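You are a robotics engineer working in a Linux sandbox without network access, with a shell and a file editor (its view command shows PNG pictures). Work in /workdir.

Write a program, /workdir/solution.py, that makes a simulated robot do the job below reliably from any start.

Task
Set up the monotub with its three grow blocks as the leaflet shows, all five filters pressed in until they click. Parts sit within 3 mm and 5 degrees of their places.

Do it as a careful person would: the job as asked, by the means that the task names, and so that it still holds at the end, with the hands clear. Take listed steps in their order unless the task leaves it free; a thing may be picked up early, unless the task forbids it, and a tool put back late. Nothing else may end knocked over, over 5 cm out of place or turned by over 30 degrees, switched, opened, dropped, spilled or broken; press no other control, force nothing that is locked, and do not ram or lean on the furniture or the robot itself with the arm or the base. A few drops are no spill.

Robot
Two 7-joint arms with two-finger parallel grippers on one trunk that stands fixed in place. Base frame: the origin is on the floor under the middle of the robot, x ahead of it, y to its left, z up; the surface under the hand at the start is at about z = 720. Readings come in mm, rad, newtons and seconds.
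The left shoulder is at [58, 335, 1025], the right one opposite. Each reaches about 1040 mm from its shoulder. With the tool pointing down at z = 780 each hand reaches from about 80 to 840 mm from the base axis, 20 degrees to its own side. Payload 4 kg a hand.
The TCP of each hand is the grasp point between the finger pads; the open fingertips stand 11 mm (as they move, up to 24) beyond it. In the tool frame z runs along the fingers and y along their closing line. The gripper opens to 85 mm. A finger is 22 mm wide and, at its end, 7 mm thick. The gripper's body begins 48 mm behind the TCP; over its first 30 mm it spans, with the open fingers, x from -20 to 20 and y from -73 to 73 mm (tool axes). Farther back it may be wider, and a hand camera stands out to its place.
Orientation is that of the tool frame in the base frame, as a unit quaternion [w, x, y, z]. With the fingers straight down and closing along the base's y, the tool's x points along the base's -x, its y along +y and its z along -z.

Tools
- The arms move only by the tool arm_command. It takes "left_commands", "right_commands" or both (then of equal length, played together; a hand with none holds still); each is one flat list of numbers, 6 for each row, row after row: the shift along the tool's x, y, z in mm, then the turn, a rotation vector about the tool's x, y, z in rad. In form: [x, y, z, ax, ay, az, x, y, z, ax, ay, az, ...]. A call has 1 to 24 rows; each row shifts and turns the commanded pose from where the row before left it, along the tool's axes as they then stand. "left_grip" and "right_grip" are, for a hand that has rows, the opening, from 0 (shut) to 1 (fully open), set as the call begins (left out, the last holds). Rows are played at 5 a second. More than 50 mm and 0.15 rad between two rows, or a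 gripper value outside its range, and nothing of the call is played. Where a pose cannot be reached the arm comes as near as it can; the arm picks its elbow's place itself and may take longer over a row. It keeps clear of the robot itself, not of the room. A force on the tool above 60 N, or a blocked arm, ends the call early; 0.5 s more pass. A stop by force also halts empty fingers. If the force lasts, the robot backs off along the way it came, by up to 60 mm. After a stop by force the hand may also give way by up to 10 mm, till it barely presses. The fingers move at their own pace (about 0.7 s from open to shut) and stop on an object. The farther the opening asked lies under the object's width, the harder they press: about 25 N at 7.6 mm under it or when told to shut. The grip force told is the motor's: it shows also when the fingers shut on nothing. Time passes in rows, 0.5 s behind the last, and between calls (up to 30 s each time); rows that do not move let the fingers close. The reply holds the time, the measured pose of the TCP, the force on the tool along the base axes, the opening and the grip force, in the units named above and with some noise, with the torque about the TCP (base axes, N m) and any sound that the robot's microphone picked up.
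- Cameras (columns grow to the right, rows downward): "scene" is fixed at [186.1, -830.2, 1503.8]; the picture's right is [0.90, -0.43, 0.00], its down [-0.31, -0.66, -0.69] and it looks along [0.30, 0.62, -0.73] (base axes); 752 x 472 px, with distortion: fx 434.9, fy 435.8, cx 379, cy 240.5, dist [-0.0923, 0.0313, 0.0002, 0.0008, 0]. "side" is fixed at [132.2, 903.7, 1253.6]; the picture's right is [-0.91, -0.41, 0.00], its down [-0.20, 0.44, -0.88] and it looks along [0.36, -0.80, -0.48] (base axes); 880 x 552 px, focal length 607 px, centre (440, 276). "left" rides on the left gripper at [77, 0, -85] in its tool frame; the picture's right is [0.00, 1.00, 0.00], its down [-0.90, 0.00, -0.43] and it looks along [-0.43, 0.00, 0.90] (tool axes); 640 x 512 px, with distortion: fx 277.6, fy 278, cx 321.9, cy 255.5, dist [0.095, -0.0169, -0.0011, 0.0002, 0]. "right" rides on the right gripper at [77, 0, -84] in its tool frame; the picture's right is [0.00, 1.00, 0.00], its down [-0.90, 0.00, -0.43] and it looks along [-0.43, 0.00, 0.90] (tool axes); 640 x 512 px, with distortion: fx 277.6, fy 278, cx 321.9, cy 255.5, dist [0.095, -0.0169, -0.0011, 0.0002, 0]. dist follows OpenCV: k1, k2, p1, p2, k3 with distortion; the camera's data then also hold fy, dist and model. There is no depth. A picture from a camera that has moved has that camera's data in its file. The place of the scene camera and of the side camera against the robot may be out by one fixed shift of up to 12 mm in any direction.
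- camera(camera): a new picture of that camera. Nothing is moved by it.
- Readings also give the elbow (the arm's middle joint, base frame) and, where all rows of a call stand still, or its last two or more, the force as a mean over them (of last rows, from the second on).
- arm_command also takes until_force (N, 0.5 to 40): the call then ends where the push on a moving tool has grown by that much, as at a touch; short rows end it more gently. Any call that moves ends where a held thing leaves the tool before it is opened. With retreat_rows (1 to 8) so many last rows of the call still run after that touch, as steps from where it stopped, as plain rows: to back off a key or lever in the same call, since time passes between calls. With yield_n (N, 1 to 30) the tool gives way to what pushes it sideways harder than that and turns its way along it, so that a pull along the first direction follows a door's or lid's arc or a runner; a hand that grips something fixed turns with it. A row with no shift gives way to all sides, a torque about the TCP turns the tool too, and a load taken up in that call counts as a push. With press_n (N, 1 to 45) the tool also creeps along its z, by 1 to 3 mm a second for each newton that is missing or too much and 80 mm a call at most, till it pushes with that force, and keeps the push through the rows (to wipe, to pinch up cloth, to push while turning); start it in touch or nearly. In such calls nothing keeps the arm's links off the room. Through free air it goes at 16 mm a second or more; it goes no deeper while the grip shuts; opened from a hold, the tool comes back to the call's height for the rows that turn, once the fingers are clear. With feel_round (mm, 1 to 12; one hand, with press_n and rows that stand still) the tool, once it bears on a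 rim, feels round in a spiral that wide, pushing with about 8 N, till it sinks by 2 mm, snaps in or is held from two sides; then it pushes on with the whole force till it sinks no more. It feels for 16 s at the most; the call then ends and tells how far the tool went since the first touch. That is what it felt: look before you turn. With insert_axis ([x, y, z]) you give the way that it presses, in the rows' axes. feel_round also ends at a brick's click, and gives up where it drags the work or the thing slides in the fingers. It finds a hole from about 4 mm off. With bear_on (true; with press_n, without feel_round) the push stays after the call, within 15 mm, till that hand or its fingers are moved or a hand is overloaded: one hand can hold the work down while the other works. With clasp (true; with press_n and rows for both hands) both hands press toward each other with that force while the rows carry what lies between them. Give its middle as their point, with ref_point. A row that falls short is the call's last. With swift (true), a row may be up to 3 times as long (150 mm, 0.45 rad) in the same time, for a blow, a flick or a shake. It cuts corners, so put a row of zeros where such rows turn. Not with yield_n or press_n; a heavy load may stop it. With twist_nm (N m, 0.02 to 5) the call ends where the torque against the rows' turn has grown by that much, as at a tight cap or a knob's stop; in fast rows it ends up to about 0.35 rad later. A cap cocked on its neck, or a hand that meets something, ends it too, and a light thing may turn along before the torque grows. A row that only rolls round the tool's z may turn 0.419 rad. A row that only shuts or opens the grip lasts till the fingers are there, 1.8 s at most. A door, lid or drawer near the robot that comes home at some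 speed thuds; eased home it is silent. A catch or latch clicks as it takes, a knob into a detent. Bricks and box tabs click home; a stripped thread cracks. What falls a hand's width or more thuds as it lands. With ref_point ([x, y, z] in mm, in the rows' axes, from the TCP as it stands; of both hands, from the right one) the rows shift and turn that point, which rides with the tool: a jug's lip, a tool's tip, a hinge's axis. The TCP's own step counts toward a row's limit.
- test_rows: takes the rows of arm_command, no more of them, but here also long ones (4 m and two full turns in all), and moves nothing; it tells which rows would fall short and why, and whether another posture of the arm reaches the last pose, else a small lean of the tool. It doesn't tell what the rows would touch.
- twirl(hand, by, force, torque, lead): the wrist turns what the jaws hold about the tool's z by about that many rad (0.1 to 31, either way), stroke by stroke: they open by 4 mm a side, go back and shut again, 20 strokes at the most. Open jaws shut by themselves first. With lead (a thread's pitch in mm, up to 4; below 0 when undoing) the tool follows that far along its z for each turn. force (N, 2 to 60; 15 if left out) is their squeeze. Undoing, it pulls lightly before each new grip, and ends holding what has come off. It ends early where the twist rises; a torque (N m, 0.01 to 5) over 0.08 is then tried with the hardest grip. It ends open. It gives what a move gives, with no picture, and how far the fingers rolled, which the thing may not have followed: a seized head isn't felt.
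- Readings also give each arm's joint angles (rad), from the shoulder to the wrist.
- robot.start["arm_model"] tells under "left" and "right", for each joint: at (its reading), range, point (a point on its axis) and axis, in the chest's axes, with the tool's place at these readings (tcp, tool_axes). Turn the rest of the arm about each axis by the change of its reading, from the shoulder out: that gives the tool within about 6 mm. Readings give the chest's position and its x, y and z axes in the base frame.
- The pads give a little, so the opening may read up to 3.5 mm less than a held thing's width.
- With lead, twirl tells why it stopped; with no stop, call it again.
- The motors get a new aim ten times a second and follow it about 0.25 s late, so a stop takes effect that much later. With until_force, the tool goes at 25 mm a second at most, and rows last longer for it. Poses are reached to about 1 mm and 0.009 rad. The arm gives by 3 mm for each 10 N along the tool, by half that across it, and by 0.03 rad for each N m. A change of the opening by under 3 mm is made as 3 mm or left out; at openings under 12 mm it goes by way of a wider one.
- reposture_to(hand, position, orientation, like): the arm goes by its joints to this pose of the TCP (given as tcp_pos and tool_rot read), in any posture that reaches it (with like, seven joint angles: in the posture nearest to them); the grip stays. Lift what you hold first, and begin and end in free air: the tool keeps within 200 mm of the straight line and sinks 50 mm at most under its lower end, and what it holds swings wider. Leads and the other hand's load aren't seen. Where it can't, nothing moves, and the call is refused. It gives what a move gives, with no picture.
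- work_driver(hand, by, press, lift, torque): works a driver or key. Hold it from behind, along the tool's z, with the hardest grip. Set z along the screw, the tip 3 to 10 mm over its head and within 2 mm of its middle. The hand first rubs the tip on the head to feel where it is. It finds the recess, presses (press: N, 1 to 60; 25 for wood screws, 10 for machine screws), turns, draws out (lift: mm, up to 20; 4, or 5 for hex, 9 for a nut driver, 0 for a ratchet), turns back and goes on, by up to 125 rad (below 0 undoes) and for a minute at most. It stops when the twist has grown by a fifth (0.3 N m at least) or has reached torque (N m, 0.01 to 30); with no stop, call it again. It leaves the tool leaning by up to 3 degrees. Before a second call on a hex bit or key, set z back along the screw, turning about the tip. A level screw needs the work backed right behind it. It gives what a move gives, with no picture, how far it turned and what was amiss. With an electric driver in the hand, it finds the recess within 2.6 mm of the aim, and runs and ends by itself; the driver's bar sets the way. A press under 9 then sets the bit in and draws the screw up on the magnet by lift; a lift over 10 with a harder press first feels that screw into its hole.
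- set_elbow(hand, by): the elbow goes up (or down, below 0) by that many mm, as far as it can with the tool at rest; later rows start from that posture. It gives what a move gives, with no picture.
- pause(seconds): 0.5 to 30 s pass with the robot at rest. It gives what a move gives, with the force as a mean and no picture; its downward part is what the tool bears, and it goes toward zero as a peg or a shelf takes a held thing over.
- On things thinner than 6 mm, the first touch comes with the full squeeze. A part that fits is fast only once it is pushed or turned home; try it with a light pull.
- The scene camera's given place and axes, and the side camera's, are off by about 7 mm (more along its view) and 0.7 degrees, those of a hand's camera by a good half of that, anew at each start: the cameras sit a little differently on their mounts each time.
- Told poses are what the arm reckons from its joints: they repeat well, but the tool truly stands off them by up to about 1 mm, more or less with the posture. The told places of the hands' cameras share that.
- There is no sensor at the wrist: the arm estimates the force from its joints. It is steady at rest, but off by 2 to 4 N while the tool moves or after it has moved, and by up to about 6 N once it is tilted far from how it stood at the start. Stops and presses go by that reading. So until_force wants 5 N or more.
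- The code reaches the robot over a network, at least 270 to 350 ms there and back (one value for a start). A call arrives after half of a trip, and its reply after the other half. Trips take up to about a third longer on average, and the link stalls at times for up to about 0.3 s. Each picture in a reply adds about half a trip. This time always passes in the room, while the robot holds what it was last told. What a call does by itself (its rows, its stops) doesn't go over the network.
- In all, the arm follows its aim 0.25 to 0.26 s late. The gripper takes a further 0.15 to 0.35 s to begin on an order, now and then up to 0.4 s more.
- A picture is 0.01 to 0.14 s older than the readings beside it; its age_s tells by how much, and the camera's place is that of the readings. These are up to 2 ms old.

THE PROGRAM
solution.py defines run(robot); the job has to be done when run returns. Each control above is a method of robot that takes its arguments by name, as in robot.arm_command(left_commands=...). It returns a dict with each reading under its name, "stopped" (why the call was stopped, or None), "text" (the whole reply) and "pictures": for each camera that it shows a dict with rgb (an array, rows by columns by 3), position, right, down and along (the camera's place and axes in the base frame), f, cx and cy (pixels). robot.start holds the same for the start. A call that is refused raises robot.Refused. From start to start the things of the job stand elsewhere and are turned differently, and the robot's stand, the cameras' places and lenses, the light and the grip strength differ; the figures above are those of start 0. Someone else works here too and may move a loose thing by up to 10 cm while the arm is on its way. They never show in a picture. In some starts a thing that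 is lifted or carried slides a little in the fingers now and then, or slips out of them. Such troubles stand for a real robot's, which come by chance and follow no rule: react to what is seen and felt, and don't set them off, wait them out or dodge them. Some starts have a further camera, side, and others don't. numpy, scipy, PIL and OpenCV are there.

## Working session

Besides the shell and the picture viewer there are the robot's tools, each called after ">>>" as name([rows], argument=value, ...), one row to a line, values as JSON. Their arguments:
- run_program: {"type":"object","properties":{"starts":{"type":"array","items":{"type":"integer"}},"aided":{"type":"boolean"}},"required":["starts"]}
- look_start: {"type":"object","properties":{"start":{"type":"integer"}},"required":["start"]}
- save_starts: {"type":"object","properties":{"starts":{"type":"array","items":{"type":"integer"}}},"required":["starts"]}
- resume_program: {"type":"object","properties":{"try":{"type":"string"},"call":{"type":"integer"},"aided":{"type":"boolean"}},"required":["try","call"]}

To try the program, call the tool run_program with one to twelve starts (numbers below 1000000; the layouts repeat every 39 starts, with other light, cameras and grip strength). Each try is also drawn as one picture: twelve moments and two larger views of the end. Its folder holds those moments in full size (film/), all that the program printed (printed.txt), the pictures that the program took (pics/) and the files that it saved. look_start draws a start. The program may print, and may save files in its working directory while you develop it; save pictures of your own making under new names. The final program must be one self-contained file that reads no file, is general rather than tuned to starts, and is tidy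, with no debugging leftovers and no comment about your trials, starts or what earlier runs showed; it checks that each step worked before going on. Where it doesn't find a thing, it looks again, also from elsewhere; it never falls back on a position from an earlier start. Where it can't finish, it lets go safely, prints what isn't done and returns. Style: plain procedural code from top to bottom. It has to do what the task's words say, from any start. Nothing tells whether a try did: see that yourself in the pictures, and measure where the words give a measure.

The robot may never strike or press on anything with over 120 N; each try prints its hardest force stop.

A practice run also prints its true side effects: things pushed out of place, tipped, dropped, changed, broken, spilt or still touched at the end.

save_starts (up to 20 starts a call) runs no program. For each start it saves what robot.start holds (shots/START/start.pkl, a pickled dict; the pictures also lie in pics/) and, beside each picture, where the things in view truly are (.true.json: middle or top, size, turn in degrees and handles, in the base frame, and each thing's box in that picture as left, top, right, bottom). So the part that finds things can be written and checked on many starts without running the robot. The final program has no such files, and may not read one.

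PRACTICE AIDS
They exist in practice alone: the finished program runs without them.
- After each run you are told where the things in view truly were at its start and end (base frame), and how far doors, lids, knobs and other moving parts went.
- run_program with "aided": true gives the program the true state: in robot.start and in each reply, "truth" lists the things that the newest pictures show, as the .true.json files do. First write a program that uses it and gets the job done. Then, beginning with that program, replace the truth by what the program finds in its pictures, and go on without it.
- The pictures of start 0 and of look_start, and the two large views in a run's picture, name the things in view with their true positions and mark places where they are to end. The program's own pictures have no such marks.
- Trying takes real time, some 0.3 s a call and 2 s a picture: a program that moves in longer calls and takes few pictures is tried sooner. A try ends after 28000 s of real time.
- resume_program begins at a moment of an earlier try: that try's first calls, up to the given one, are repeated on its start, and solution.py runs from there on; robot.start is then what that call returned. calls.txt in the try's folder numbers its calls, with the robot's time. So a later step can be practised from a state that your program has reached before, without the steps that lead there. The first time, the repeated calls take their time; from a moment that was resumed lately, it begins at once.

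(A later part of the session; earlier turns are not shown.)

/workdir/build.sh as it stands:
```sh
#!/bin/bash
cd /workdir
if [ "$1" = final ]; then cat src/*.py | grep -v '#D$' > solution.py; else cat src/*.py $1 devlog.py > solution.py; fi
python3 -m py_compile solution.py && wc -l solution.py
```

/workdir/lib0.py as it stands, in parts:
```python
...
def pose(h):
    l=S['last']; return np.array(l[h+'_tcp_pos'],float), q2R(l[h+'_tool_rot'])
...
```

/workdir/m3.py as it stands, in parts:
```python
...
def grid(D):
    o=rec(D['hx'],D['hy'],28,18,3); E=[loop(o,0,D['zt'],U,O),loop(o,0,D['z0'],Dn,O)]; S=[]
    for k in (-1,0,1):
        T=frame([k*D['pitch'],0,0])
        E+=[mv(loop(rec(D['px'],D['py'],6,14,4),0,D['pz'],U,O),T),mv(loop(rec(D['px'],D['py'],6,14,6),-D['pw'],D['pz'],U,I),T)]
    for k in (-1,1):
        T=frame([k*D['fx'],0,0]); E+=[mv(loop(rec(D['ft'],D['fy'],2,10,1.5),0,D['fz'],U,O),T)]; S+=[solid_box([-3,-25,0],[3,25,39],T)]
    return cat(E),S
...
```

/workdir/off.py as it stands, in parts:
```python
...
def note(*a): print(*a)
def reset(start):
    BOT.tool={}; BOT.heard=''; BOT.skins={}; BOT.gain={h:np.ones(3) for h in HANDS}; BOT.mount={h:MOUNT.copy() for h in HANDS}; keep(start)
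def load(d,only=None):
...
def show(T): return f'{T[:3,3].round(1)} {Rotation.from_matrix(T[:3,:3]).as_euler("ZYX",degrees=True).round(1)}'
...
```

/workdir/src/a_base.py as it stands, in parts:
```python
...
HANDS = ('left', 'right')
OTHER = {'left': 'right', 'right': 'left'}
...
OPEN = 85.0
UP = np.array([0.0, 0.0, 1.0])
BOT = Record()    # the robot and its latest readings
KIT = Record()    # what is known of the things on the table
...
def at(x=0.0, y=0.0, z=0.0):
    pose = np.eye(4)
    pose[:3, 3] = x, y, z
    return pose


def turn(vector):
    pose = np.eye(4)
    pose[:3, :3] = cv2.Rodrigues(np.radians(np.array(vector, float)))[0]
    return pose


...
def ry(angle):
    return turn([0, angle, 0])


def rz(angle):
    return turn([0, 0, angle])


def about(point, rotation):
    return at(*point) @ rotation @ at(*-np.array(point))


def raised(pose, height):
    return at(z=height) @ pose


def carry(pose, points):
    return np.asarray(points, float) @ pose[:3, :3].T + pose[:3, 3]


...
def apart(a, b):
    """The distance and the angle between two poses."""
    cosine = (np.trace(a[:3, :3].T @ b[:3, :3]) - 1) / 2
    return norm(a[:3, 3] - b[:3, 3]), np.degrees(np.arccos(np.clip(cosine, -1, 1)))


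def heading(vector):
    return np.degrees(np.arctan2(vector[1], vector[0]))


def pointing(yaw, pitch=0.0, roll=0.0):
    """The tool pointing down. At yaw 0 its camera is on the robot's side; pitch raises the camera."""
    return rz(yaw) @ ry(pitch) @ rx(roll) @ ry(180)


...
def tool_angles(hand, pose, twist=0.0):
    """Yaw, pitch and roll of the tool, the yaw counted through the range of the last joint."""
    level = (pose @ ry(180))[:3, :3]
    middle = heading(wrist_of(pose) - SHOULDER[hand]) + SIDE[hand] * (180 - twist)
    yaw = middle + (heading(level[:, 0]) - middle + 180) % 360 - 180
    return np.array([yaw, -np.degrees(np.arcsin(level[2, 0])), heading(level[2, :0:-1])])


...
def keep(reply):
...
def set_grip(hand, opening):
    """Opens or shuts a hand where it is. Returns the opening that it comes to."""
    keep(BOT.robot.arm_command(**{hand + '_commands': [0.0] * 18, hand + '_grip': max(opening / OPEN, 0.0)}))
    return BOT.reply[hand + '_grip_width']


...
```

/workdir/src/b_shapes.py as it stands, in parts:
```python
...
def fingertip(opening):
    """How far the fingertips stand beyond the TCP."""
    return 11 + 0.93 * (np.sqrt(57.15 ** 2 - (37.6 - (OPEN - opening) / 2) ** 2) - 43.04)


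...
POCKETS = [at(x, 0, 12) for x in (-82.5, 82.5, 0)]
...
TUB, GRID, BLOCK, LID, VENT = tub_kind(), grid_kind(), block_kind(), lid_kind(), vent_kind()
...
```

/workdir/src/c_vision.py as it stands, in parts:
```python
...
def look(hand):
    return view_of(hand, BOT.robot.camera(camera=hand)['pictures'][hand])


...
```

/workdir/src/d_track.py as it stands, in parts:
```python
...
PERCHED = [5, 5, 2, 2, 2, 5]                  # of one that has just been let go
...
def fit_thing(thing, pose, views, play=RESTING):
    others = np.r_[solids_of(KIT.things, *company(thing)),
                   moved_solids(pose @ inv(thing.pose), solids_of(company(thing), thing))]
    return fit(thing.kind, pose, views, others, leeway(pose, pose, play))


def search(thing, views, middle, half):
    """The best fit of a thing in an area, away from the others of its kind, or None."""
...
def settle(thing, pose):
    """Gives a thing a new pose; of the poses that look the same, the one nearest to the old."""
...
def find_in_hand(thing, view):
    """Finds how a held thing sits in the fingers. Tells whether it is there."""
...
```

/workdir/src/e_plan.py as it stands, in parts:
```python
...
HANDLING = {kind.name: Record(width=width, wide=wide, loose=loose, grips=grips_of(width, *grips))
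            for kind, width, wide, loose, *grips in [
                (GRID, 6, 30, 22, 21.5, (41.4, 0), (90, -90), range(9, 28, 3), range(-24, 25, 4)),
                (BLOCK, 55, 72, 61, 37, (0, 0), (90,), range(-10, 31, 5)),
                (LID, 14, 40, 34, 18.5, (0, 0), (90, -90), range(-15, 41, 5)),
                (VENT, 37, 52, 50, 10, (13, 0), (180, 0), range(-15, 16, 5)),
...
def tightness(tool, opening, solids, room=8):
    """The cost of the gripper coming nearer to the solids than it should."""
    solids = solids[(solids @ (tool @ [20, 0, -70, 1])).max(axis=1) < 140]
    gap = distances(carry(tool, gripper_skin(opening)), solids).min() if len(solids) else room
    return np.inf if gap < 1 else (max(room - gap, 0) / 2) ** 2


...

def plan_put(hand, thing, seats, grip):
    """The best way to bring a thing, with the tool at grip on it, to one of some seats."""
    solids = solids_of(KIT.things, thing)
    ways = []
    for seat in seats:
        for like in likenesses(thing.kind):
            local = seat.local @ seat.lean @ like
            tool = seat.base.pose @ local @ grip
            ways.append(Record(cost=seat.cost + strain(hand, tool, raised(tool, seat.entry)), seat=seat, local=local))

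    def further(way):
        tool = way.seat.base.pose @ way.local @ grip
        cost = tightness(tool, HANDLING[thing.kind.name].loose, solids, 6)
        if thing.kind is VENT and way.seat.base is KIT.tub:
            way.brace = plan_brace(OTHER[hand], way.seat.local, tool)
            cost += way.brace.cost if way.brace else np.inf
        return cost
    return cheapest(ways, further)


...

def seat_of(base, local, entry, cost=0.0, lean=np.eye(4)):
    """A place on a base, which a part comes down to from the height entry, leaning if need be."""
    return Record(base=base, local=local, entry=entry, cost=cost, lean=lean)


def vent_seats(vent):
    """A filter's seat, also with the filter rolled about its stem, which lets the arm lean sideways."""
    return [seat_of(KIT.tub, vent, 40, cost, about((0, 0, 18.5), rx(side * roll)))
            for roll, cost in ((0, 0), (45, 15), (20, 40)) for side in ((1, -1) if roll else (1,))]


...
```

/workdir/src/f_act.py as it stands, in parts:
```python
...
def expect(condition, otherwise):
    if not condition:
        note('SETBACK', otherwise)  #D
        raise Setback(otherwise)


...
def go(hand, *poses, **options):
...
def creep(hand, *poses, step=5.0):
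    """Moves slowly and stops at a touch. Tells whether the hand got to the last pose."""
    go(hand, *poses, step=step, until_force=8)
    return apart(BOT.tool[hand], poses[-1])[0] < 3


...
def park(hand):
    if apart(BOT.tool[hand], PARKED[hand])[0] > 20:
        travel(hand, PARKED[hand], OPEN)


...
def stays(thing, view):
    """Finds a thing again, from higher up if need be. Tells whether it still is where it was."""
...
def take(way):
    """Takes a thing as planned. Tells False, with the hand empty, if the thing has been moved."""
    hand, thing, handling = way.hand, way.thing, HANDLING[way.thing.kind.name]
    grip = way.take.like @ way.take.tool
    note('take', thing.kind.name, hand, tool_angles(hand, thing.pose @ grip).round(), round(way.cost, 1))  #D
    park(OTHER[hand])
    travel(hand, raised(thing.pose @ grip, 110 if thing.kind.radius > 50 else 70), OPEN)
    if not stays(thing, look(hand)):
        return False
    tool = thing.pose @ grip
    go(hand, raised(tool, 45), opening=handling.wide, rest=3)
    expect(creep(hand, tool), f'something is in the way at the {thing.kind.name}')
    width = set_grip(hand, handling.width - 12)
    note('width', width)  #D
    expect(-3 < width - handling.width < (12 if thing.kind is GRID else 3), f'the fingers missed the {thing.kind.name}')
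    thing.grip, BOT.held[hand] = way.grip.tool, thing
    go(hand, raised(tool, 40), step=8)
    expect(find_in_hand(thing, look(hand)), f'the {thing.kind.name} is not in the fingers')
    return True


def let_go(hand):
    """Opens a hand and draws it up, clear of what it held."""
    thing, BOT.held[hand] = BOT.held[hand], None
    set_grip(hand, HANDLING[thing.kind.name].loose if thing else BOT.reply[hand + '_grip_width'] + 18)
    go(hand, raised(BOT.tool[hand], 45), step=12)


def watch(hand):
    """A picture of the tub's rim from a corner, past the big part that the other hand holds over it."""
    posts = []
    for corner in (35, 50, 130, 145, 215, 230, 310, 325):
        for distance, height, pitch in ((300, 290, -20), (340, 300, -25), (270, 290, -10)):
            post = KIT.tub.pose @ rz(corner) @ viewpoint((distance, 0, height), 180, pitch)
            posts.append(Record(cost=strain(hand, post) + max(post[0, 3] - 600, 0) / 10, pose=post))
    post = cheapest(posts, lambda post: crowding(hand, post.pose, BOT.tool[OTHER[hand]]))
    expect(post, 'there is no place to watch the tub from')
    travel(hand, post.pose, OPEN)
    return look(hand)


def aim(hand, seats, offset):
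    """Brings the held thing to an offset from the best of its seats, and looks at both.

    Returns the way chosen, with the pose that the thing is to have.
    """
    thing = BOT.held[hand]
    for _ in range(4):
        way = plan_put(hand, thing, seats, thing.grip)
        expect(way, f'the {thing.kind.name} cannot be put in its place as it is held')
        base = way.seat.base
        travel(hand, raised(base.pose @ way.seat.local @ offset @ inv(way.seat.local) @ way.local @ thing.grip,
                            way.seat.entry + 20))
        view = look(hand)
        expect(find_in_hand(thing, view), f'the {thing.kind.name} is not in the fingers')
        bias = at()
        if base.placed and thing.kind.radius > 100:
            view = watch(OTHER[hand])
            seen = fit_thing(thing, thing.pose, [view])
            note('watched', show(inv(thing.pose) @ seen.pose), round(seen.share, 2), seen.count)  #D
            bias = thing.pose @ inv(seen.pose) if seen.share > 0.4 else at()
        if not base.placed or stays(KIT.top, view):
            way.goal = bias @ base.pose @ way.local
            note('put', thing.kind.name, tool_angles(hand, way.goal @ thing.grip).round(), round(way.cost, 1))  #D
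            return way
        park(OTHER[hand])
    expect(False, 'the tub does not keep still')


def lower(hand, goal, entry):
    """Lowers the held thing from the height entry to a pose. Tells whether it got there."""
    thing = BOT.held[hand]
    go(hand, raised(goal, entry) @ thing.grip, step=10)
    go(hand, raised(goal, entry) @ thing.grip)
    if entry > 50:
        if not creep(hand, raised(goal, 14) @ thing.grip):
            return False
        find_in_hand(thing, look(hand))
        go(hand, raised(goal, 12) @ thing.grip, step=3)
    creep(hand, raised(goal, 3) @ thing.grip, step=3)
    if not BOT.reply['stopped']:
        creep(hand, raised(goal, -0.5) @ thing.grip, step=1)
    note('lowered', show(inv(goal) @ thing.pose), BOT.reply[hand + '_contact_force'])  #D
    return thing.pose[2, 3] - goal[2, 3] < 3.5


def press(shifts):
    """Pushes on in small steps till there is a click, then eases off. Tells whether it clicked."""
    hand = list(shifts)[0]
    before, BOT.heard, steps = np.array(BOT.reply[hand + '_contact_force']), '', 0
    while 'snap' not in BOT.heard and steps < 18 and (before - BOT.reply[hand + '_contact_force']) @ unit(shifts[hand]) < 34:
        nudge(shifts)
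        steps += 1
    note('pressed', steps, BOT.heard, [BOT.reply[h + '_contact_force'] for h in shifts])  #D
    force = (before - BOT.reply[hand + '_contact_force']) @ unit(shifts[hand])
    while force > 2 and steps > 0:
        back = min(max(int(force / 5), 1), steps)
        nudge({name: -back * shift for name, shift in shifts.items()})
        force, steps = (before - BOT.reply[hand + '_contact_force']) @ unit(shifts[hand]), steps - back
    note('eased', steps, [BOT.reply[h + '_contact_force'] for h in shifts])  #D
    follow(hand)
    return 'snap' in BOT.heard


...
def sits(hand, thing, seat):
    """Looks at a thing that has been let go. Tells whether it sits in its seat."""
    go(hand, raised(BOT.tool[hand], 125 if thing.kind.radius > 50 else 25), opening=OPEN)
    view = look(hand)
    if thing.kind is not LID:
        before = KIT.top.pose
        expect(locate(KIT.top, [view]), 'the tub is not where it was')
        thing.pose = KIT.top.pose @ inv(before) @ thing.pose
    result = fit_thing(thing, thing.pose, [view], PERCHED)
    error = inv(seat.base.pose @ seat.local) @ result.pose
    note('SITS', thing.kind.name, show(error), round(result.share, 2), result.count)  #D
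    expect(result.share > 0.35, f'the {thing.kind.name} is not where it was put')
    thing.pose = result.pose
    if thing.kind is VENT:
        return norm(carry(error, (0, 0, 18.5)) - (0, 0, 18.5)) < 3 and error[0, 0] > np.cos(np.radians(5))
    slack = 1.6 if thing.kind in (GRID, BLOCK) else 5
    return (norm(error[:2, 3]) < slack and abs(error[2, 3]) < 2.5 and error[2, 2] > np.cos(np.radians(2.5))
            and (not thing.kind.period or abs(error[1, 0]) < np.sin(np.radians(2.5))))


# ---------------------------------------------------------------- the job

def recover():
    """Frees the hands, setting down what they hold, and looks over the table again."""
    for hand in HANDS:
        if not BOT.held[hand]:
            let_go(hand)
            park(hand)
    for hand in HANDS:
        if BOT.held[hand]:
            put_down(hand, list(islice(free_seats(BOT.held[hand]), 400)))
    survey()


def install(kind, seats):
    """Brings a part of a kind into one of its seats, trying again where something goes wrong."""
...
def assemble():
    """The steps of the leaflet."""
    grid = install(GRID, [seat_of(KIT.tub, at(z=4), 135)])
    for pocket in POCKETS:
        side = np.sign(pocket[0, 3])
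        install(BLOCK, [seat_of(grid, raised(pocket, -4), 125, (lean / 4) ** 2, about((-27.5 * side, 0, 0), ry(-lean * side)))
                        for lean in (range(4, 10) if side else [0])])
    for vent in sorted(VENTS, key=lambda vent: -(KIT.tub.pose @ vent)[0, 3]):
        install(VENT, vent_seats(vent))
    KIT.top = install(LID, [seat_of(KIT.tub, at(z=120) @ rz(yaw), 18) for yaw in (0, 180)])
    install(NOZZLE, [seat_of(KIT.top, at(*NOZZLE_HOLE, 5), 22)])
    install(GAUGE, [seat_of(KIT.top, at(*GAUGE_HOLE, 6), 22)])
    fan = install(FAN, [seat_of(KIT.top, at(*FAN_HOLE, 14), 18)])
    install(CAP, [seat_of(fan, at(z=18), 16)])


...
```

```bash
cd /workdir; cat > tmp/trk.py <<'E'
import sys; sys.path.insert(0,'/workdir')
from off import *
log=pickle.load(open(sys.argv[1]+'/log.pkl','rb')); reset(log[0][2]); cmd={h:BOT.tool[h].copy() for h in HANDS}
for n,(name,kw,r) in enumerate(log):
    if name!='arm_command' or 'refused' in r: continue
    old={h:BOT.tool[h].copy() for h in HANDS}; keep(r)
    for h in HANDS:
        if h+'_commands' not in kw: continue
        rows=np.array(kw[h+'_commands']).reshape(-1,6); D=np.eye(4)
        for row in rows: D=D@at(*row[:3])@turn(np.degrees(row[3:]))
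        cmd[h]=cmd[h]@D
        if r['stopped']: cmd[h]=BOT.tool[h].copy()
        want=old[h]@D; e=BOT.tool[h]
        rot=lambda a,b: np.degrees(Rotation.from_matrix(a[:3,:3]@b[:3,:3].T).as_rotvec()).round(1)
        if int(sys.argv[2])<=n<=int(sys.argv[3]): print(n,h[0],len(rows),'U' if 'until_force' in kw else ' ','step',(want-old[h])[:3,3].round(1),'err',(e-want)[:3,3].round(1),rot(e,want),'vs cmd',(e-cmd[h])[:3,3].round(1),rot(e,cmd[h]),'S' if r['stopped'] else '')
E
python3 tmp/trk.py runs/012_start1 156 212
```

```text
156 r 6   step [ -1.2   1.1 115.5] err [ 1.2 -0.1  0.4] [-0.1  0.3 -0.2] vs cmd [-0.   0.1 -0.5] [-0.6  0.   0.1] 
158 l 15   step [ 203.1 -407.7  -43.8] err [ 0.2 -0.4 -1.9] [ 0.3  0.  -0. ] vs cmd [-0.5 -2.3 -1.5] [-0.  1.  0.] 
160 r 4   step [  0.6  -0.4 -20.3] err [-0.5  0.6  0.3] [ 0.1 -0.1  0.3] vs cmd [-0.5  0.4 -0.3] [-0.5 -0.1  0.4] 
161 r 2   step [ 0.5 -0.6 -0.3] err [ 0.3  0.1 -0.4] [ 0.1 -0.1  0.3] vs cmd [-0.1  0.5 -0.6] [-0.4 -0.2  0.7] 
162 r 24 U step [  -0.3   -0.1 -115.8] err [ 0.1 -2.  -1.3] [-0.2  0.2 -0.3] vs cmd [ 0.5 -2.3 -2. ] [-0.6 -0.   0.4] 
163 r 2 U step [-0.  -0.  -4.8] err [ 0.5  0.6 -0.2] [ 0. -0.  0.] vs cmd [ 1.  -1.7 -2.1] [-0.6 -0.   0.4] 
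165 r 2   step [-0.6  1.5 -0.6] err [ 0.1 -0.1 -0.1] [-0.   0.2 -0.2] vs cmd [ 1.1 -1.9 -2.3] [-0.6  0.2  0.2] 
166 r 4 U step [-0.1  0.1 -8.9] err [0.  0.8 0.2] [-0.1 -0.2  0.2] vs cmd [ 1.1 -1.1 -2.1] [-0.8  0.   0.3] 
167 r 5 U step [-0.  -0.8 -3.7] err [-0.6 -0.1  0.6] [0.1 0.3 0.3] vs cmd [ 0.5 -1.3 -1.5] [-0.7  0.3  0.7] 
168 r 3   step [0. 0. 0.] err [0.  0.  0.1] [0. 0. 0.] vs cmd [ 0.5 -1.3 -1.4] [-0.7  0.3  0.7] 
169 r 5   step [ 0.  0. 45.] err [ 0.1 -0.4  0.1] [0. 0. 0.] vs cmd [ 0.8 -1.2 -1.3] [-0.7  0.3  0.7] 
170 r 5   step [ -0.  -0. 125.] err [-1.3 -0.6  0.1] [ 0.2 -0.5 -0.4] vs cmd [ 0.2 -0.3 -1.2] [-0.5 -0.2  0.2] 
172 r 15   step [ -67.1 -441.3   79.2] err [ 1.6 -0.6  0.4] [-0.1  0.1  0.2] vs cmd [ 3.2 -0.5  2.9] [-0.6 -0.1  0.4] 
173 l 14   step [ 87.1 251.8 -86.1] err [-0.9  1.3  0.3] [0.2 0.1 0.3] vs cmd [-2.2 -1.3 -3.1] [0.1 1.  0.2] 
175 l 5   step [  0.7  -1.6 -65.3] err [-0.3 -0.6  0. ] [-0.1  0.  -0.2] vs cmd [-3.7 -1.8 -3.1] [-0.   1.   0.1] 
176 l 11 U step [  0.2   0.7 -45. ] err [0.5 0.1 0. ] [-0.2 -0.  -0.1] vs cmd [-4.1 -1.8 -3.1] [-0.3  1.  -0.1] 
177 l 3   step [0. 0. 0.] err [-0.3 -0.3  0. ] [-0.1  0.  -0. ] vs cmd [-4.4 -2.1 -3.1] [-0.4  1.  -0.1] 
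178 l 6   step [-0.2  0.2 40. ] err [0.4 0.3 0.4] [ 0.2 -0.2 -0. ] vs cmd [-3.3 -1.5 -2.7] [-0.2  0.8 -0.1] 
180 l 16   step [-222.6 -368.1  118.7] err [ 1.  -1.1 -0.2] [-0.1  0.4 -0. ] vs cmd [-1.2 -2.   1.4] [-0.2  1.3 -0.1] 
182 l 3   step [ -1.2   0.7 -14.7] err [0.1 1.  0.2] [ 0.1 -0.3  0.1] vs cmd [-1.3 -1.   1.6] [-0.2  1.   0. ] 
183 l 2   step [-0.1 -1.  -0.2] err [ 0.4 -0.8 -0.7] [ 0.1 -0.2  0.1] vs cmd [-0.9 -1.8  0.9] [-0.1  0.8  0.1] 
184 l 24 U step [  -0.4    0.8 -110.3] err [-0.5 -0.1  1.8] [ 0.1 -0.2  0.1] vs cmd [-2.9 -2.   2.7] [0.  0.6 0.2] 
186 l 2   step [ 0.7 -0.5  2. ] err [-0.   0.  -0.1] [-0.   0.3  0.2] vs cmd [-2.9 -2.   2.6] [-0.   0.9  0.4] 
187 l 4 U step [ 0.  -0.  -8.9] err [-0.3 -0.3 -0.3] [-0.1  0.3  0.1] vs cmd [-3.3 -2.3  2.2] [-0.1  1.1  0.5] 
188 l 5 U step [ 0.3  0.3 -3.2] err [ 0.4 -0.2  1.2] [-0.   0.1 -0.2] vs cmd [-3.  -2.5  3.4] [-0.1  1.2  0.2] 
189 l 3   step [0. 0. 0.] err [-0.3  0.4 -1. ] [0. 0. 0.] vs cmd [-3.3 -2.1  2.4] [-0.1  1.2  0.2] 
190 l 5   step [-0.  0. 45.] err [0.2 0.3 0.4] [ 0. -0. -0.] vs cmd [-2.1 -1.7  2.8] [-0.1  1.2  0.2] 
191 l 5   step [  0.  -0. 125.] err [-1.1 -0.4  0.2] [-0.1 -0.1 -0. ] vs cmd [-0.6 -1.8  3. ] [-0.2  1.1  0.2] 
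193 l 17   step [203.2 494.6 -87.5] err [0.9 1.  1.3] [ 0.  -0.   0.1] vs cmd [-3.2 -0.3 -1.6] [-0.2  1.1  0.3] 
195 l 5   step [ -1.   -0.8 -65. ] err [ 0.3 -1.1 -0.1] [ 0.1 -0.2 -0.2] vs cmd [-4.1 -1.7 -1.7] [-0.1  0.9  0.1] 
196 l 10 U step [ -0.2   1.3 -44.9] err [-0.4  0.1 -0.1] [-0.1  0.  -0.1] vs cmd [-5.2 -1.7 -1.8] [-0.2  0.9  0. ] 
197 l 3   step [0. 0. 0.] err [ 0.3 -0.1  0.4] [ 0.1 -0.1  0. ] vs cmd [-4.9 -1.8 -1.4] [-0.2  0.8  0. ] 
198 l 6   step [ 0.1 -0.  39.7] err [-0.2  0.2 -0.7] [0.1 0.2 0.3] vs cmd [-4.5 -1.4 -2. ] [-0.1  1.   0.3] 
200 l 22   step [-198.  -645.7  120. ] err [-1.6  0.5  0.1] [-0.1 -0.1 -0.2] vs cmd [-1.1 -1.6  2.8] [-0.2  1.   0.1] 
202 l 4   step [  1.3  -0.1 -20.6] err [-0.1  0.4 -0.8] [0.  0.1 0.1] vs cmd [-1.5 -1.3  1.9] [-0.2  1.   0.2] 
203 l 2   step [ 0.1 -0.4  0.8] err [0.1 0.2 1. ] [-0.1  0.   0.1] vs cmd [-1.4 -1.1  3. ] [-0.3  1.   0.3] 
204 l 24 U step [  -0.1   -0.2 -112. ] err [-1.2  1.4  0.3] [-0.1  0.   0.1] vs cmd [-4.6 -0.3  3.3] [-0.4  1.1  0.4] 
206 l 2   step [ 1.2 -1.4 -2.3] err [ 0.4 -0.7 -0.1] [-0.  -0.   0.1] vs cmd [-4.2 -1.   3.1] [-0.4  1.   0.6] 
207 l 4 U step [-0.4  0.7 -8.9] err [-0.1  0.6 -0.4] [-0.1  0.  -0.5] vs cmd [-4.4 -0.5  2.7] [-0.5  1.   0. ] 
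208 l 5 U step [ 0.1 -0.6 -3.1] err [-0.1 -1.   2.1] [0.3 0.  0.2] vs cmd [-4.6 -1.5  4.8] [-0.2  1.1  0.2] 
209 l 3   step [0. 0. 0.] err [ 0.3 -0.2 -0.1] [ 0.  -0.2  0.1] vs cmd [-4.3 -1.7  4.7] [-0.2  0.9  0.4] 
210 l 5   step [ 0.  0. 45.] err [-0.5  1.  -1.2] [ 0.  -0.  -0.1] vs cmd [-4.1 -0.6  3.5] [-0.2  0.9  0.2] 
211 l 5   step [  0.   0. 125.] err [ 0.2 -0.3  0.5] [-0.   0.   0.1] vs cmd [-2.  -0.6  4. ] [-0.2  0.9  0.4] 
```

```bash
cd /workdir; python3 - <<'E'
p='src/a_base.py'; s=open(p).read()
s=s.replace("""def pointing(""","""def halfway(a, b):
    \"\"\"The mean of two poses that differ by a shift and a turn about their z.\"\"\"
    change = inv(a) @ b
    return a @ at(*change[:3, 3] / 2) @ rz(heading(change[:3, 0]) / 2)


def pointing(""")
s=s.replace("hand + '_grip': max(opening / OPEN, 0.0)}))","hand + '_grip': float(np.clip(opening / OPEN, 0, 1))}))")
open(p,'w').write(s)

p='src/e_plan.py'; s=open(p).read()
s=s.replace("(BLOCK, 55, 72, 61, 37, (0, 0), (90,), range(-10, 31, 5)),","(BLOCK, 55, 70, 61, 36, (0, 0), (90,), range(-10, 31, 5), range(-12, 13, 4)),")
s=s.replace("def plan_put(",'''def parting(pose, tool):
    """Where a tool that has set a block down leaning goes once it is open: so far outward that its
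    inner fingertip has pushed the block, which slips inward as it comes upright, back to its pose."""
    local, opening = inv(pose) @ tool, HANDLING[BLOCK.name].loose
    side = np.sign(local[0, 2])
    tips = carry(local, [(x, y * opening / 2, fingertip(opening)) for x in (-11, 11) for y in (-1, 1)])
    return pose @ at(side * (-27.5 - np.sort(side * tips[:, 0])[1])) @ local


def plan_put(''')
s=s.replace("""        cost = tightness(tool, HANDLING""","""        if way.seat.leans:
            tool = parting(way.seat.base.pose @ way.seat.local, tool)
        cost = tightness(tool, HANDLING""")
s=s.replace("""def seat_of(base, local, entry, cost=0.0, lean=np.eye(4)):""","""def seat_of(base, local, entry, cost=0.0, lean=np.eye(4), leans=False):""")
s=s.replace("cost=cost, lean=lean)","cost=cost, lean=lean, leans=leans)")
s=s.replace("def vent_seats",'''def block_seats(grid, pocket):
    """A block's seat. Next to the tub's wall the block leans inward, to leave room for the hand."""
    local = inv(grid.pose) @ halfway(KIT.tub.pose @ pocket, grid.pose @ raised(pocket, -4))
    side = np.sign(pocket[0, 3])
    if not side:
        return [seat_of(grid, local, 125)]
    return [seat_of(grid, local, 125, lean / 3, at(1.3 * side) @ about((-24 * side, 0, 4), ry(-lean * side)), True)
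            for lean in range(6, 14)]


def vent_seats''')
open(p,'w').write(s)

p='src/f_act.py'; s=open(p).read()
a=s.index("    for pocket in POCKETS:\n        side"); b=s.index("    for vent in sorted")
s=s[:a]+"""    grid.pose = grid.pose if grid.pose[:3, 0] @ KIT.tub.pose[:3, 0] > 0 else grid.pose @ rz(180)
    for pocket in POCKETS:
        install(BLOCK, block_seats(grid, pocket))
"""+s[b:]
s=s.replace("""    grid.pose = grid.pose if grid.pose[:3, 0] @ KIT.tub.pose[:3, 0] > 0 else grid.pose @ rz(180)
""","")
a=s.index("def let_go"); b=s.index("def watch")
s=s[:a]+'''def let_go(hand, way=None):
    """Opens a hand and draws it up, clear of what it held."""
    thing, BOT.held[hand] = BOT.held[hand], None
    set_grip(hand, HANDLING[thing.kind.name].loose if thing else BOT.reply[hand + '_grip_width'] + 18)
    if way and way.seat.leans:
        target = parting(way.seat.base.pose @ way.seat.local, BOT.tool[hand])
        go(hand, halfway(BOT.tool[hand], target), step=2)
        go(hand, target, step=1)
    closing = BOT.tool[hand][:3, 1]
    go(hand, at(*40 * (UP - closing * closing[2])) @ BOT.tool[hand], step=10)


'''+s[b:]
a=s.index("        bias = at()"); b=s.index("        park(OTHER[hand])\n    expect(False, 'the tub does not")
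s=s[:a]+'''        before = KIT.tub.pose
        if not base.placed or stays(KIT.top, watch(OTHER[hand]) if thing.kind.radius > 100 else view):
            if thing.kind.radius > 100 and apart(before, KIT.tub.pose)[0] < 2.5:
                settle(KIT.tub, halfway(before, KIT.tub.pose))
            way.goal = base.pose @ way.local
            note('put', thing.kind.name, tool_angles(hand, way.goal @ thing.grip).round(), round(way.cost, 1))  #D
            return way
'''+s[b:]
a=s.index("def lower"); b=s.index("def press")
s=s[:a]+'''def close_in(hand, pose):
    """Corrects the place of a hand that is nearly at a pose till it is there."""
    for _ in range(4):
        distance, angle = apart(BOT.tool[hand], pose)
        if distance < 0.7 and angle < 0.4:
            return
        go(hand, pose, step=3)


def lower(hand, goal, entry):
    """Lowers the held thing from the height entry to a pose. Tells whether it got there."""
    thing = BOT.held[hand]
    if entry > 50:
        go(hand, raised(goal, entry) @ thing.grip, step=10)
        if not creep(hand, raised(goal, 20) @ thing.grip):
            return False
        find_in_hand(thing, look(hand))
        entry = 16
    go(hand, raised(goal, entry) @ thing.grip, step=10)
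    close_in(hand, raised(goal, entry) @ thing.grip)
    if creep(hand, raised(goal, 2.5) @ thing.grip, step=3) and not BOT.reply['stopped']:
        close_in(hand, raised(goal, 2.5) @ thing.grip)
        creep(hand, goal @ thing.grip, step=1)
    note('lowered', show(inv(goal) @ thing.pose), BOT.reply[hand + '_contact_force'])  #D
    return thing.pose[2, 3] - goal[2, 3] < 3.5


'''+s[b:]
s=s.replace("""            let_go(hand)
            thing.pose = way.goal @ inv(way.local) @ way.seat.local
""","""            let_go(hand, way)
            thing.pose = way.seat.base.pose @ way.seat.local
""")
a=s.index("    result = fit_thing(thing, thing.pose, [view], PERCHED)"); b=s.index("# ---------------------------------------------------------------- the job")
s=s[:a]+'''    place = seat.base.pose @ seat.local
    result = fit_thing(thing, thing.pose, [view], PERCHED)
    error = inv(place) @ result.pose
    note('SITS', thing.kind.name, show(error), round(result.share, 2), result.count)  #D
    expect(result.share > 0.35, f'the {thing.kind.name} is not where it was put')
    if thing.kind is VENT:
        thing.pose = result.pose
        return norm(carry(error, (0, 0, 18.5)) - (0, 0, 18.5)) < 3 and error[0, 0] > np.cos(np.radians(5))
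    if abs(error[2, 3]) > 4.5 or error[2, 2] < np.cos(np.radians(4)):
        thing.pose = result.pose
        return False
    result = fit_thing(thing, thing.pose, [view])
    thing.pose, error = result.pose, inv(place) @ result.pose
    note('LEVEL', thing.kind.name, show(error), round(result.share, 2), result.count)  #D
    slack = {GRID.name: 1.6, BLOCK.name: 2.8}.get(thing.kind.name, 5)
    return norm(error[:2, 3]) < slack and (not thing.kind.period or abs(heading(error[:2, 0])) < 3)


'''+s[b:]
s=s.replace("""        if not BOT.held[hand]:
            let_go(hand)
            park(hand)""","""        if not BOT.held[hand]:
            if BOT.tool[hand][2, 3] < 900:
                let_go(hand)
            park(hand)""")
open(p,'w').write(s)
E
cat >> off.py <<'E'
def tail(d,pat='',skip='search|survey'):
    import re
    for l in open(d+'/log.txt'):
        if re.search(pat,l) and not re.search(skip,l): print(l.rstrip()[:170])
E
./build.sh
```

```text
1405 solution.py
```

>>> run_program(starts=[1,5], aided=true)

```text
start 1: the program ran to its end; ended at 751 s after 351 calls; force stops 0; side effects: none; picture: runs/013_start1/film.png
truly, at the start (base frame, mm): monotub middle [450.0, -100.0, 785.0], turned -90.0 degrees; drain grid middle [779.0, 31.0, 740.0], turned -84.0 degrees; grow block middle [401.0, 495.0, 750.0], turned -104.0 degrees; grow block middle [673.0, 344.0, 750.0], turned -93.0 degrees; grow block middle [651.0, 470.0, 750.0], turned -119.0 degrees; monotub lid middle [626.0, -465.0, 740.0], turned -88.0 degrees; humidity gauge middle [661.0, -181.0, 733.0], turned 91.0 degrees; mist nozzle middle [374.0, -613.0, 742.0], turned -33.0 degrees; air fan middle [447.0, -712.0, 732.0], turned -120.0 degrees; vent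 filter middle [402.0, 123.0, 738.0], turned -42.0 degrees; vent filter middle [521.0, 90.0, 738.0], turned -12.0 degrees; vent filter middle [368.0, -366.0, 738.0], turned -20.0 degrees; vent filter middle [480.0, -326.0, 738.0], turned -37.0 degrees; fan filter middle [437.0, -481.0, 729.0], turned -168.0 degrees; leaflet middle [880.0, -408.0, 853.0], turned -88.0 degrees
truly, at the end (base frame, mm): monotub middle [450.0, -104.0, 785.0], turned -91.0 degrees; drain grid middle [451.0, -104.0, 744.0], turned -90.0 degrees; grow block middle [450.0, -105.0, 762.0], turned -91.0 degrees; grow block middle [449.0, -187.0, 762.0], turned -90.0 degrees; grow block middle [452.0, -22.0, 762.0], turned -91.0 degrees; monotub lid middle [626.0, -465.0, 740.0], turned -88.0 degrees; humidity gauge middle [661.0, -181.0, 733.0], turned 91.0 degrees; mist nozzle middle [374.0, -613.0, 742.0], turned -33.0 degrees; air fan middle [447.0, -712.0, 732.0], turned -120.0 degrees; vent filter middle [402.0, 123.0, 738.0], turned -42.0 degrees; vent filter middle [521.0, 90.0, 738.0], turned -12.0 degrees; vent filter middle [621.0, -1.0, 738.0], turned 2.0 degrees; vent filter middle [480.0, -326.0, 738.0], turned -37.0 degrees; fan filter middle [437.0, -481.0, 729.0], turned -168.0 degrees
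Looking again, as the grow block slipped out of the fingers.
Looking again, as the fingers missed the wall.
Looking again, as the fingers missed the wall.
Looking again, as the fingers missed the wall.
Looking again, as the fingers missed the wall.
Looking again, as the fingers missed the wall.
Looking again, as the fingers missed the wall.
in its place')
    ~~~~~~^^^^^^^^^^^^^^^^^^^^^^^^^^^^^^^^^^^^^^^^^^^^^^^
  File "solution.py", line 978, in expect
    raise Setback(otherwise)
<run_path>.Setback: the vent filter is not in its place

cpu 56.6 calls 351

start 5: the program ran to its end; ended at 738 s after 324 calls; force stops 0; side effects: none; picture: runs/013_start5/film.png
truly, at the start (base frame, mm): monotub middle [546.0, -52.0, 785.0], turned 163.0 degrees; drain grid middle [614.0, 277.0, 740.0], turned -11.0 degrees; grow block middle [433.0, 553.0, 750.0], turned -91.0 degrees; grow block middle [343.0, 400.0, 750.0], turned -167.0 degrees; grow block middle [355.0, 250.0, 750.0], turned -65.0 degrees; monotub lid middle [583.0, -450.0, 740.0], turned -90.0 degrees; humidity gauge middle [442.0, -662.0, 733.0], turned -155.0 degrees; mist nozzle middle [310.0, -544.0, 742.0], turned -63.0 degrees; air fan middle [384.0, -556.0, 732.0], turned -70.0 degrees; vent filter middle [294.0, 137.0, 738.0], turned -21.0 degrees; vent filter middle [328.0, 24.0, 738.0], turned -13.0 degrees; vent filter middle [346.0, -387.0, 738.0], turned -34.0 degrees; vent filter middle [474.0, -261.0, 738.0], turned -45.0 degrees; fan filter middle [312.0, -465.0, 729.0], turned -6.0 degrees; leaflet middle [826.0, -448.0, 853.0], turned -87.0 degrees
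truly, at the end (base frame, mm): monotub middle [559.0, -58.0, 785.0], turned 163.0 degrees; drain grid middle [563.0, -59.0, 744.0], turned 163.0 degrees; grow block middle [483.0, -34.0, 762.0], turned 163.0 degrees; grow block middle [561.0, -60.0, 762.0], turned 163.0 degrees; grow block middle [640.0, -83.0, 762.0], turned 163.0 degrees; monotub lid middle [583.0, -450.0, 740.0], turned -90.0 degrees; humidity gauge middle [442.0, -662.0, 733.0], turned -155.0 degrees; mist nozzle middle [310.0, -544.0, 742.0], turned -63.0 degrees; air fan middle [384.0, -556.0, 732.0], turned -70.0 degrees; vent filter middle [294.0, 137.0, 738.0], turned -21.0 degrees; vent filter middle [340.0, 0.0, 738.0], turned 1.0 degrees; vent filter middle [346.0, -387.0, 738.0], turned -34.0 degrees; vent filter middle [474.0, -261.0, 738.0], turned -45.0 degrees; fan filter middle [312.0, -465.0, 729.0], turned -6.0 degrees
Looking again, as the fingers missed the wall.
Looking again, as the fingers missed the wall.
Looking again, as the fingers missed the wall.
Looking again, as the fingers missed the wall.
Looking again, as the fingers missed the wall.
Looking again, as the fingers missed the wall.
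in its place')
    ~~~~~~^^^^^^^^^^^^^^^^^^^^^^^^^^^^^^^^^^^^^^^^^^^^^^^
  File "solution.py", line 978, in expect
    raise Setback(otherwise)
<run_path>.Setback: the vent filter is not in its place

cpu 55.0 calls 324
```

```bash
cd /workdir && ls && ls runs | tail -20 && wc -l src/*.py && cat build.sh && cat src/a_base.py
```

```text
__pycache__
ba.py
build.sh
devlog.py
dv.py
lib0.py
m1.py
m2.py
m3.py
m4.py
meas.py
off.py
pics
runs
shots
solution.py
src
start0
tmp
008_start0
009_start0
010_start39
010_start40
010_start41
010_start42
010_start43
010_start44
010_start45
010_start46
010_start47
010_start48
010_start49
010_start50
011_start0
012_start0
012_start1
012_start5
013_start1
013_start5
  179 src/a_base.py
  266 src/b_shapes.py
  247 src/c_vision.py
   75 src/d_track.py
  198 src/e_plan.py
  394 src/f_act.py
 1359 total
#!/bin/bash
cd /workdir
if [ "$1" = final ]; then cat src/*.py | grep -v '#D$' > solution.py; else cat src/*.py $1 devlog.py > solution.py; fi
python3 -m py_compile solution.py && wc -l solution.py
"""Sets up the monotub with two arms, guided by the two hand cameras.

Lengths are in mm and angles in degrees. A pose is a 4 x 4 matrix, in the base frame unless said
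otherwise. Each part has its own frame in the middle of its underside, with z up as it sits in the
finished kit.
"""
from itertools import islice
from types import SimpleNamespace as Record

import cv2
import numpy as np
from numpy.linalg import inv, norm
from scipy.spatial import ConvexHull
from scipy.spatial.transform import Rotation

TABLE = 720.0
HANDS = ('left', 'right')
OTHER = {'left': 'right', 'right': 'left'}
SIDE = {'left': 1, 'right': -1}
SHOULDER = {hand: np.array([58.0, 335.0 * SIDE[hand], 1025.0]) for hand in HANDS}
UPPER_ARM, FOREARM, WRIST_TO_TCP = 421.0, 314.0, 309.0
NEAREST, FARTHEST = 256.0, 726.0    # shoulder to wrist
OPEN = 85.0
UP = np.array([0.0, 0.0, 1.0])

BOT = Record()    # the robot and its latest readings
KIT = Record()    # what is known of the things on the table


# ---------------------------------------------------------------- poses

def at(x=0.0, y=0.0, z=0.0):
    pose = np.eye(4)
    pose[:3, 3] = x, y, z
    return pose


def turn(vector):
    pose = np.eye(4)
    pose[:3, :3] = cv2.Rodrigues(np.radians(np.array(vector, float)))[0]
    return pose


def rx(angle):
    return turn([angle, 0, 0])


def ry(angle):
    return turn([0, angle, 0])


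def rz(angle):
    return turn([0, 0, angle])


def about(point, rotation):
    return at(*point) @ rotation @ at(*-np.array(point))


def raised(pose, height):
    return at(z=height) @ pose


def carry(pose, points):
    return np.asarray(points, float) @ pose[:3, :3].T + pose[:3, 3]


def unit(vectors):
    return vectors / np.maximum(norm(vectors, axis=-1, keepdims=True), 1e-9)


def apart(a, b):
    """The distance and the angle between two poses."""
    cosine = (np.trace(a[:3, :3].T @ b[:3, :3]) - 1) / 2
    return norm(a[:3, 3] - b[:3, 3]), np.degrees(np.arccos(np.clip(cosine, -1, 1)))


def heading(vector):
    return np.degrees(np.arctan2(vector[1], vector[0]))


def halfway(a, b):
    """The mean of two poses that differ by a shift and a turn about their z."""
    change = inv(a) @ b
    return a @ at(*change[:3, 3] / 2) @ rz(heading(change[:3, 0]) / 2)


def pointing(yaw, pitch=0.0, roll=0.0):
    """The tool pointing down. At yaw 0 its camera is on the robot's side; pitch raises the camera."""
    return rz(yaw) @ ry(pitch) @ rx(roll) @ ry(180)


# ---------------------------------------------------------------- moving the arms

def wrist_of(pose):
    return pose[:3, 3] - WRIST_TO_TCP * pose[:3, 2]


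def tool_angles(hand, pose, twist=0.0):
    """Yaw, pitch and roll of the tool, the yaw counted through the range of the last joint."""
    level = (pose @ ry(180))[:3, :3]
    middle = heading(wrist_of(pose) - SHOULDER[hand]) + SIDE[hand] * (180 - twist)
    yaw = middle + (heading(level[:, 0]) - middle + 180) % 360 - 180
    return np.array([yaw, -np.degrees(np.arcsin(level[2, 0])), heading(level[2, :0:-1])])


def within_reach(hand, pose):
    """The pose, drawn in level toward the shoulder if the arm is too short for it."""
    line = wrist_of(pose) - SHOULDER[hand]
    excess = norm(line[:2]) - np.sqrt(max((FARTHEST + 4) ** 2 - line[2] ** 2, 1))
    return at(*(-max(excess, 0) * unit(line[:2]))) @ pose


def rows_through(hand, poses, step):
    """Rows for arm_command that lead from where the hand is through the poses."""
    last = BOT.tool[hand]
    twist = np.degrees(BOT.reply[hand + '_joint angles'][6])
    place, angles = last[:3, 3], tool_angles(hand, last, twist)
    rows = []
    for pose in poses:
        shift = pose[:3, 3] - place
        swing = tool_angles(hand, pose) - angles
        if apart(pose, last)[1] < 10 and abs(swing[0]) > 180:
            swing[0] -= 360 * np.sign(swing[0])
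        count = int(max(norm(shift) / step, np.abs(swing).sum() / 8)) + 1
        for share in np.arange(1, count + 1) / count:
            here = within_reach(hand, at(*(place + share * shift)) @ pointing(*(angles + share * swing)))
            row = inv(last) @ here
            rows.append([*row[:3, 3], *Rotation.from_matrix(row[:3, :3]).as_rotvec()])
            last = here
        place, angles = pose[:3, 3], angles + swing
    return rows


def keep(reply):
    BOT.reply = reply
    BOT.heard += str(reply.get('heard') or '')
    for hand in HANDS:
        w, x, y, z = reply[hand + '_tool_rot']
        BOT.tool[hand] = at(*reply[hand + '_tcp_pos'])
        BOT.tool[hand][:3, :3] = Rotation.from_quat([x, y, z, w]).as_matrix()


def move(ways, opening=None, step=40.0, rest=1, **options):
    """Moves each hand named in ways through its poses. Tells whether the move ran to its end."""
    rows = {hand: rows_through(hand, poses, step) for hand, poses in ways.items()}
    count = max(len(some) for some in rows.values()) + rest
    if opening is not None:
        options.update({hand + '_grip': float(np.clip(opening / OPEN, 0, 1)) for hand in ways})
    for first in range(0, count, 24):
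        for hand, some in rows.items():
            some = (some + [[0.0] * 6] * count)[first:min(first + 24, count)]
            options[hand + '_commands'] = [float(value) for row in some for value in row]
        keep(BOT.robot.arm_command(**options))
        if BOT.reply['stopped']:
            note('stopped', BOT.reply['stopped'][:90], {h: (show(BOT.tool[h]), BOT.reply[h + '_contact_force']) for h in ways})  #D
            return False
    for h in ways:  #D
        if max(apart(BOT.tool[h], ways[h][-1])) > 3: note('short', h, show(BOT.tool[h]), show(ways[h][-1]))  #D
    return True


def nudge(shifts):
    """Shifts the aim of each hand named in shifts, also where it bears on something."""
    keep(BOT.robot.arm_command(**{hand + '_commands': [*map(float, shift @ BOT.tool[hand][:3, :3])] + [0.0] * 9
                                  for hand, shift in shifts.items()}))


def set_grip(hand, opening):
    """Opens or shuts a hand where it is. Returns the opening that it comes to."""
    keep(BOT.robot.arm_command(**{hand + '_commands': [0.0] * 18, hand + '_grip': float(np.clip(opening / OPEN, 0, 1))}))
    return BOT.reply[hand + '_grip_width']


def viewpoint(place, yaw, pitch):
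    """The tool pose that puts the hand's camera at a place."""
    return at(*place) @ pointing(yaw, pitch) @ at(-77, 0, 85)
```

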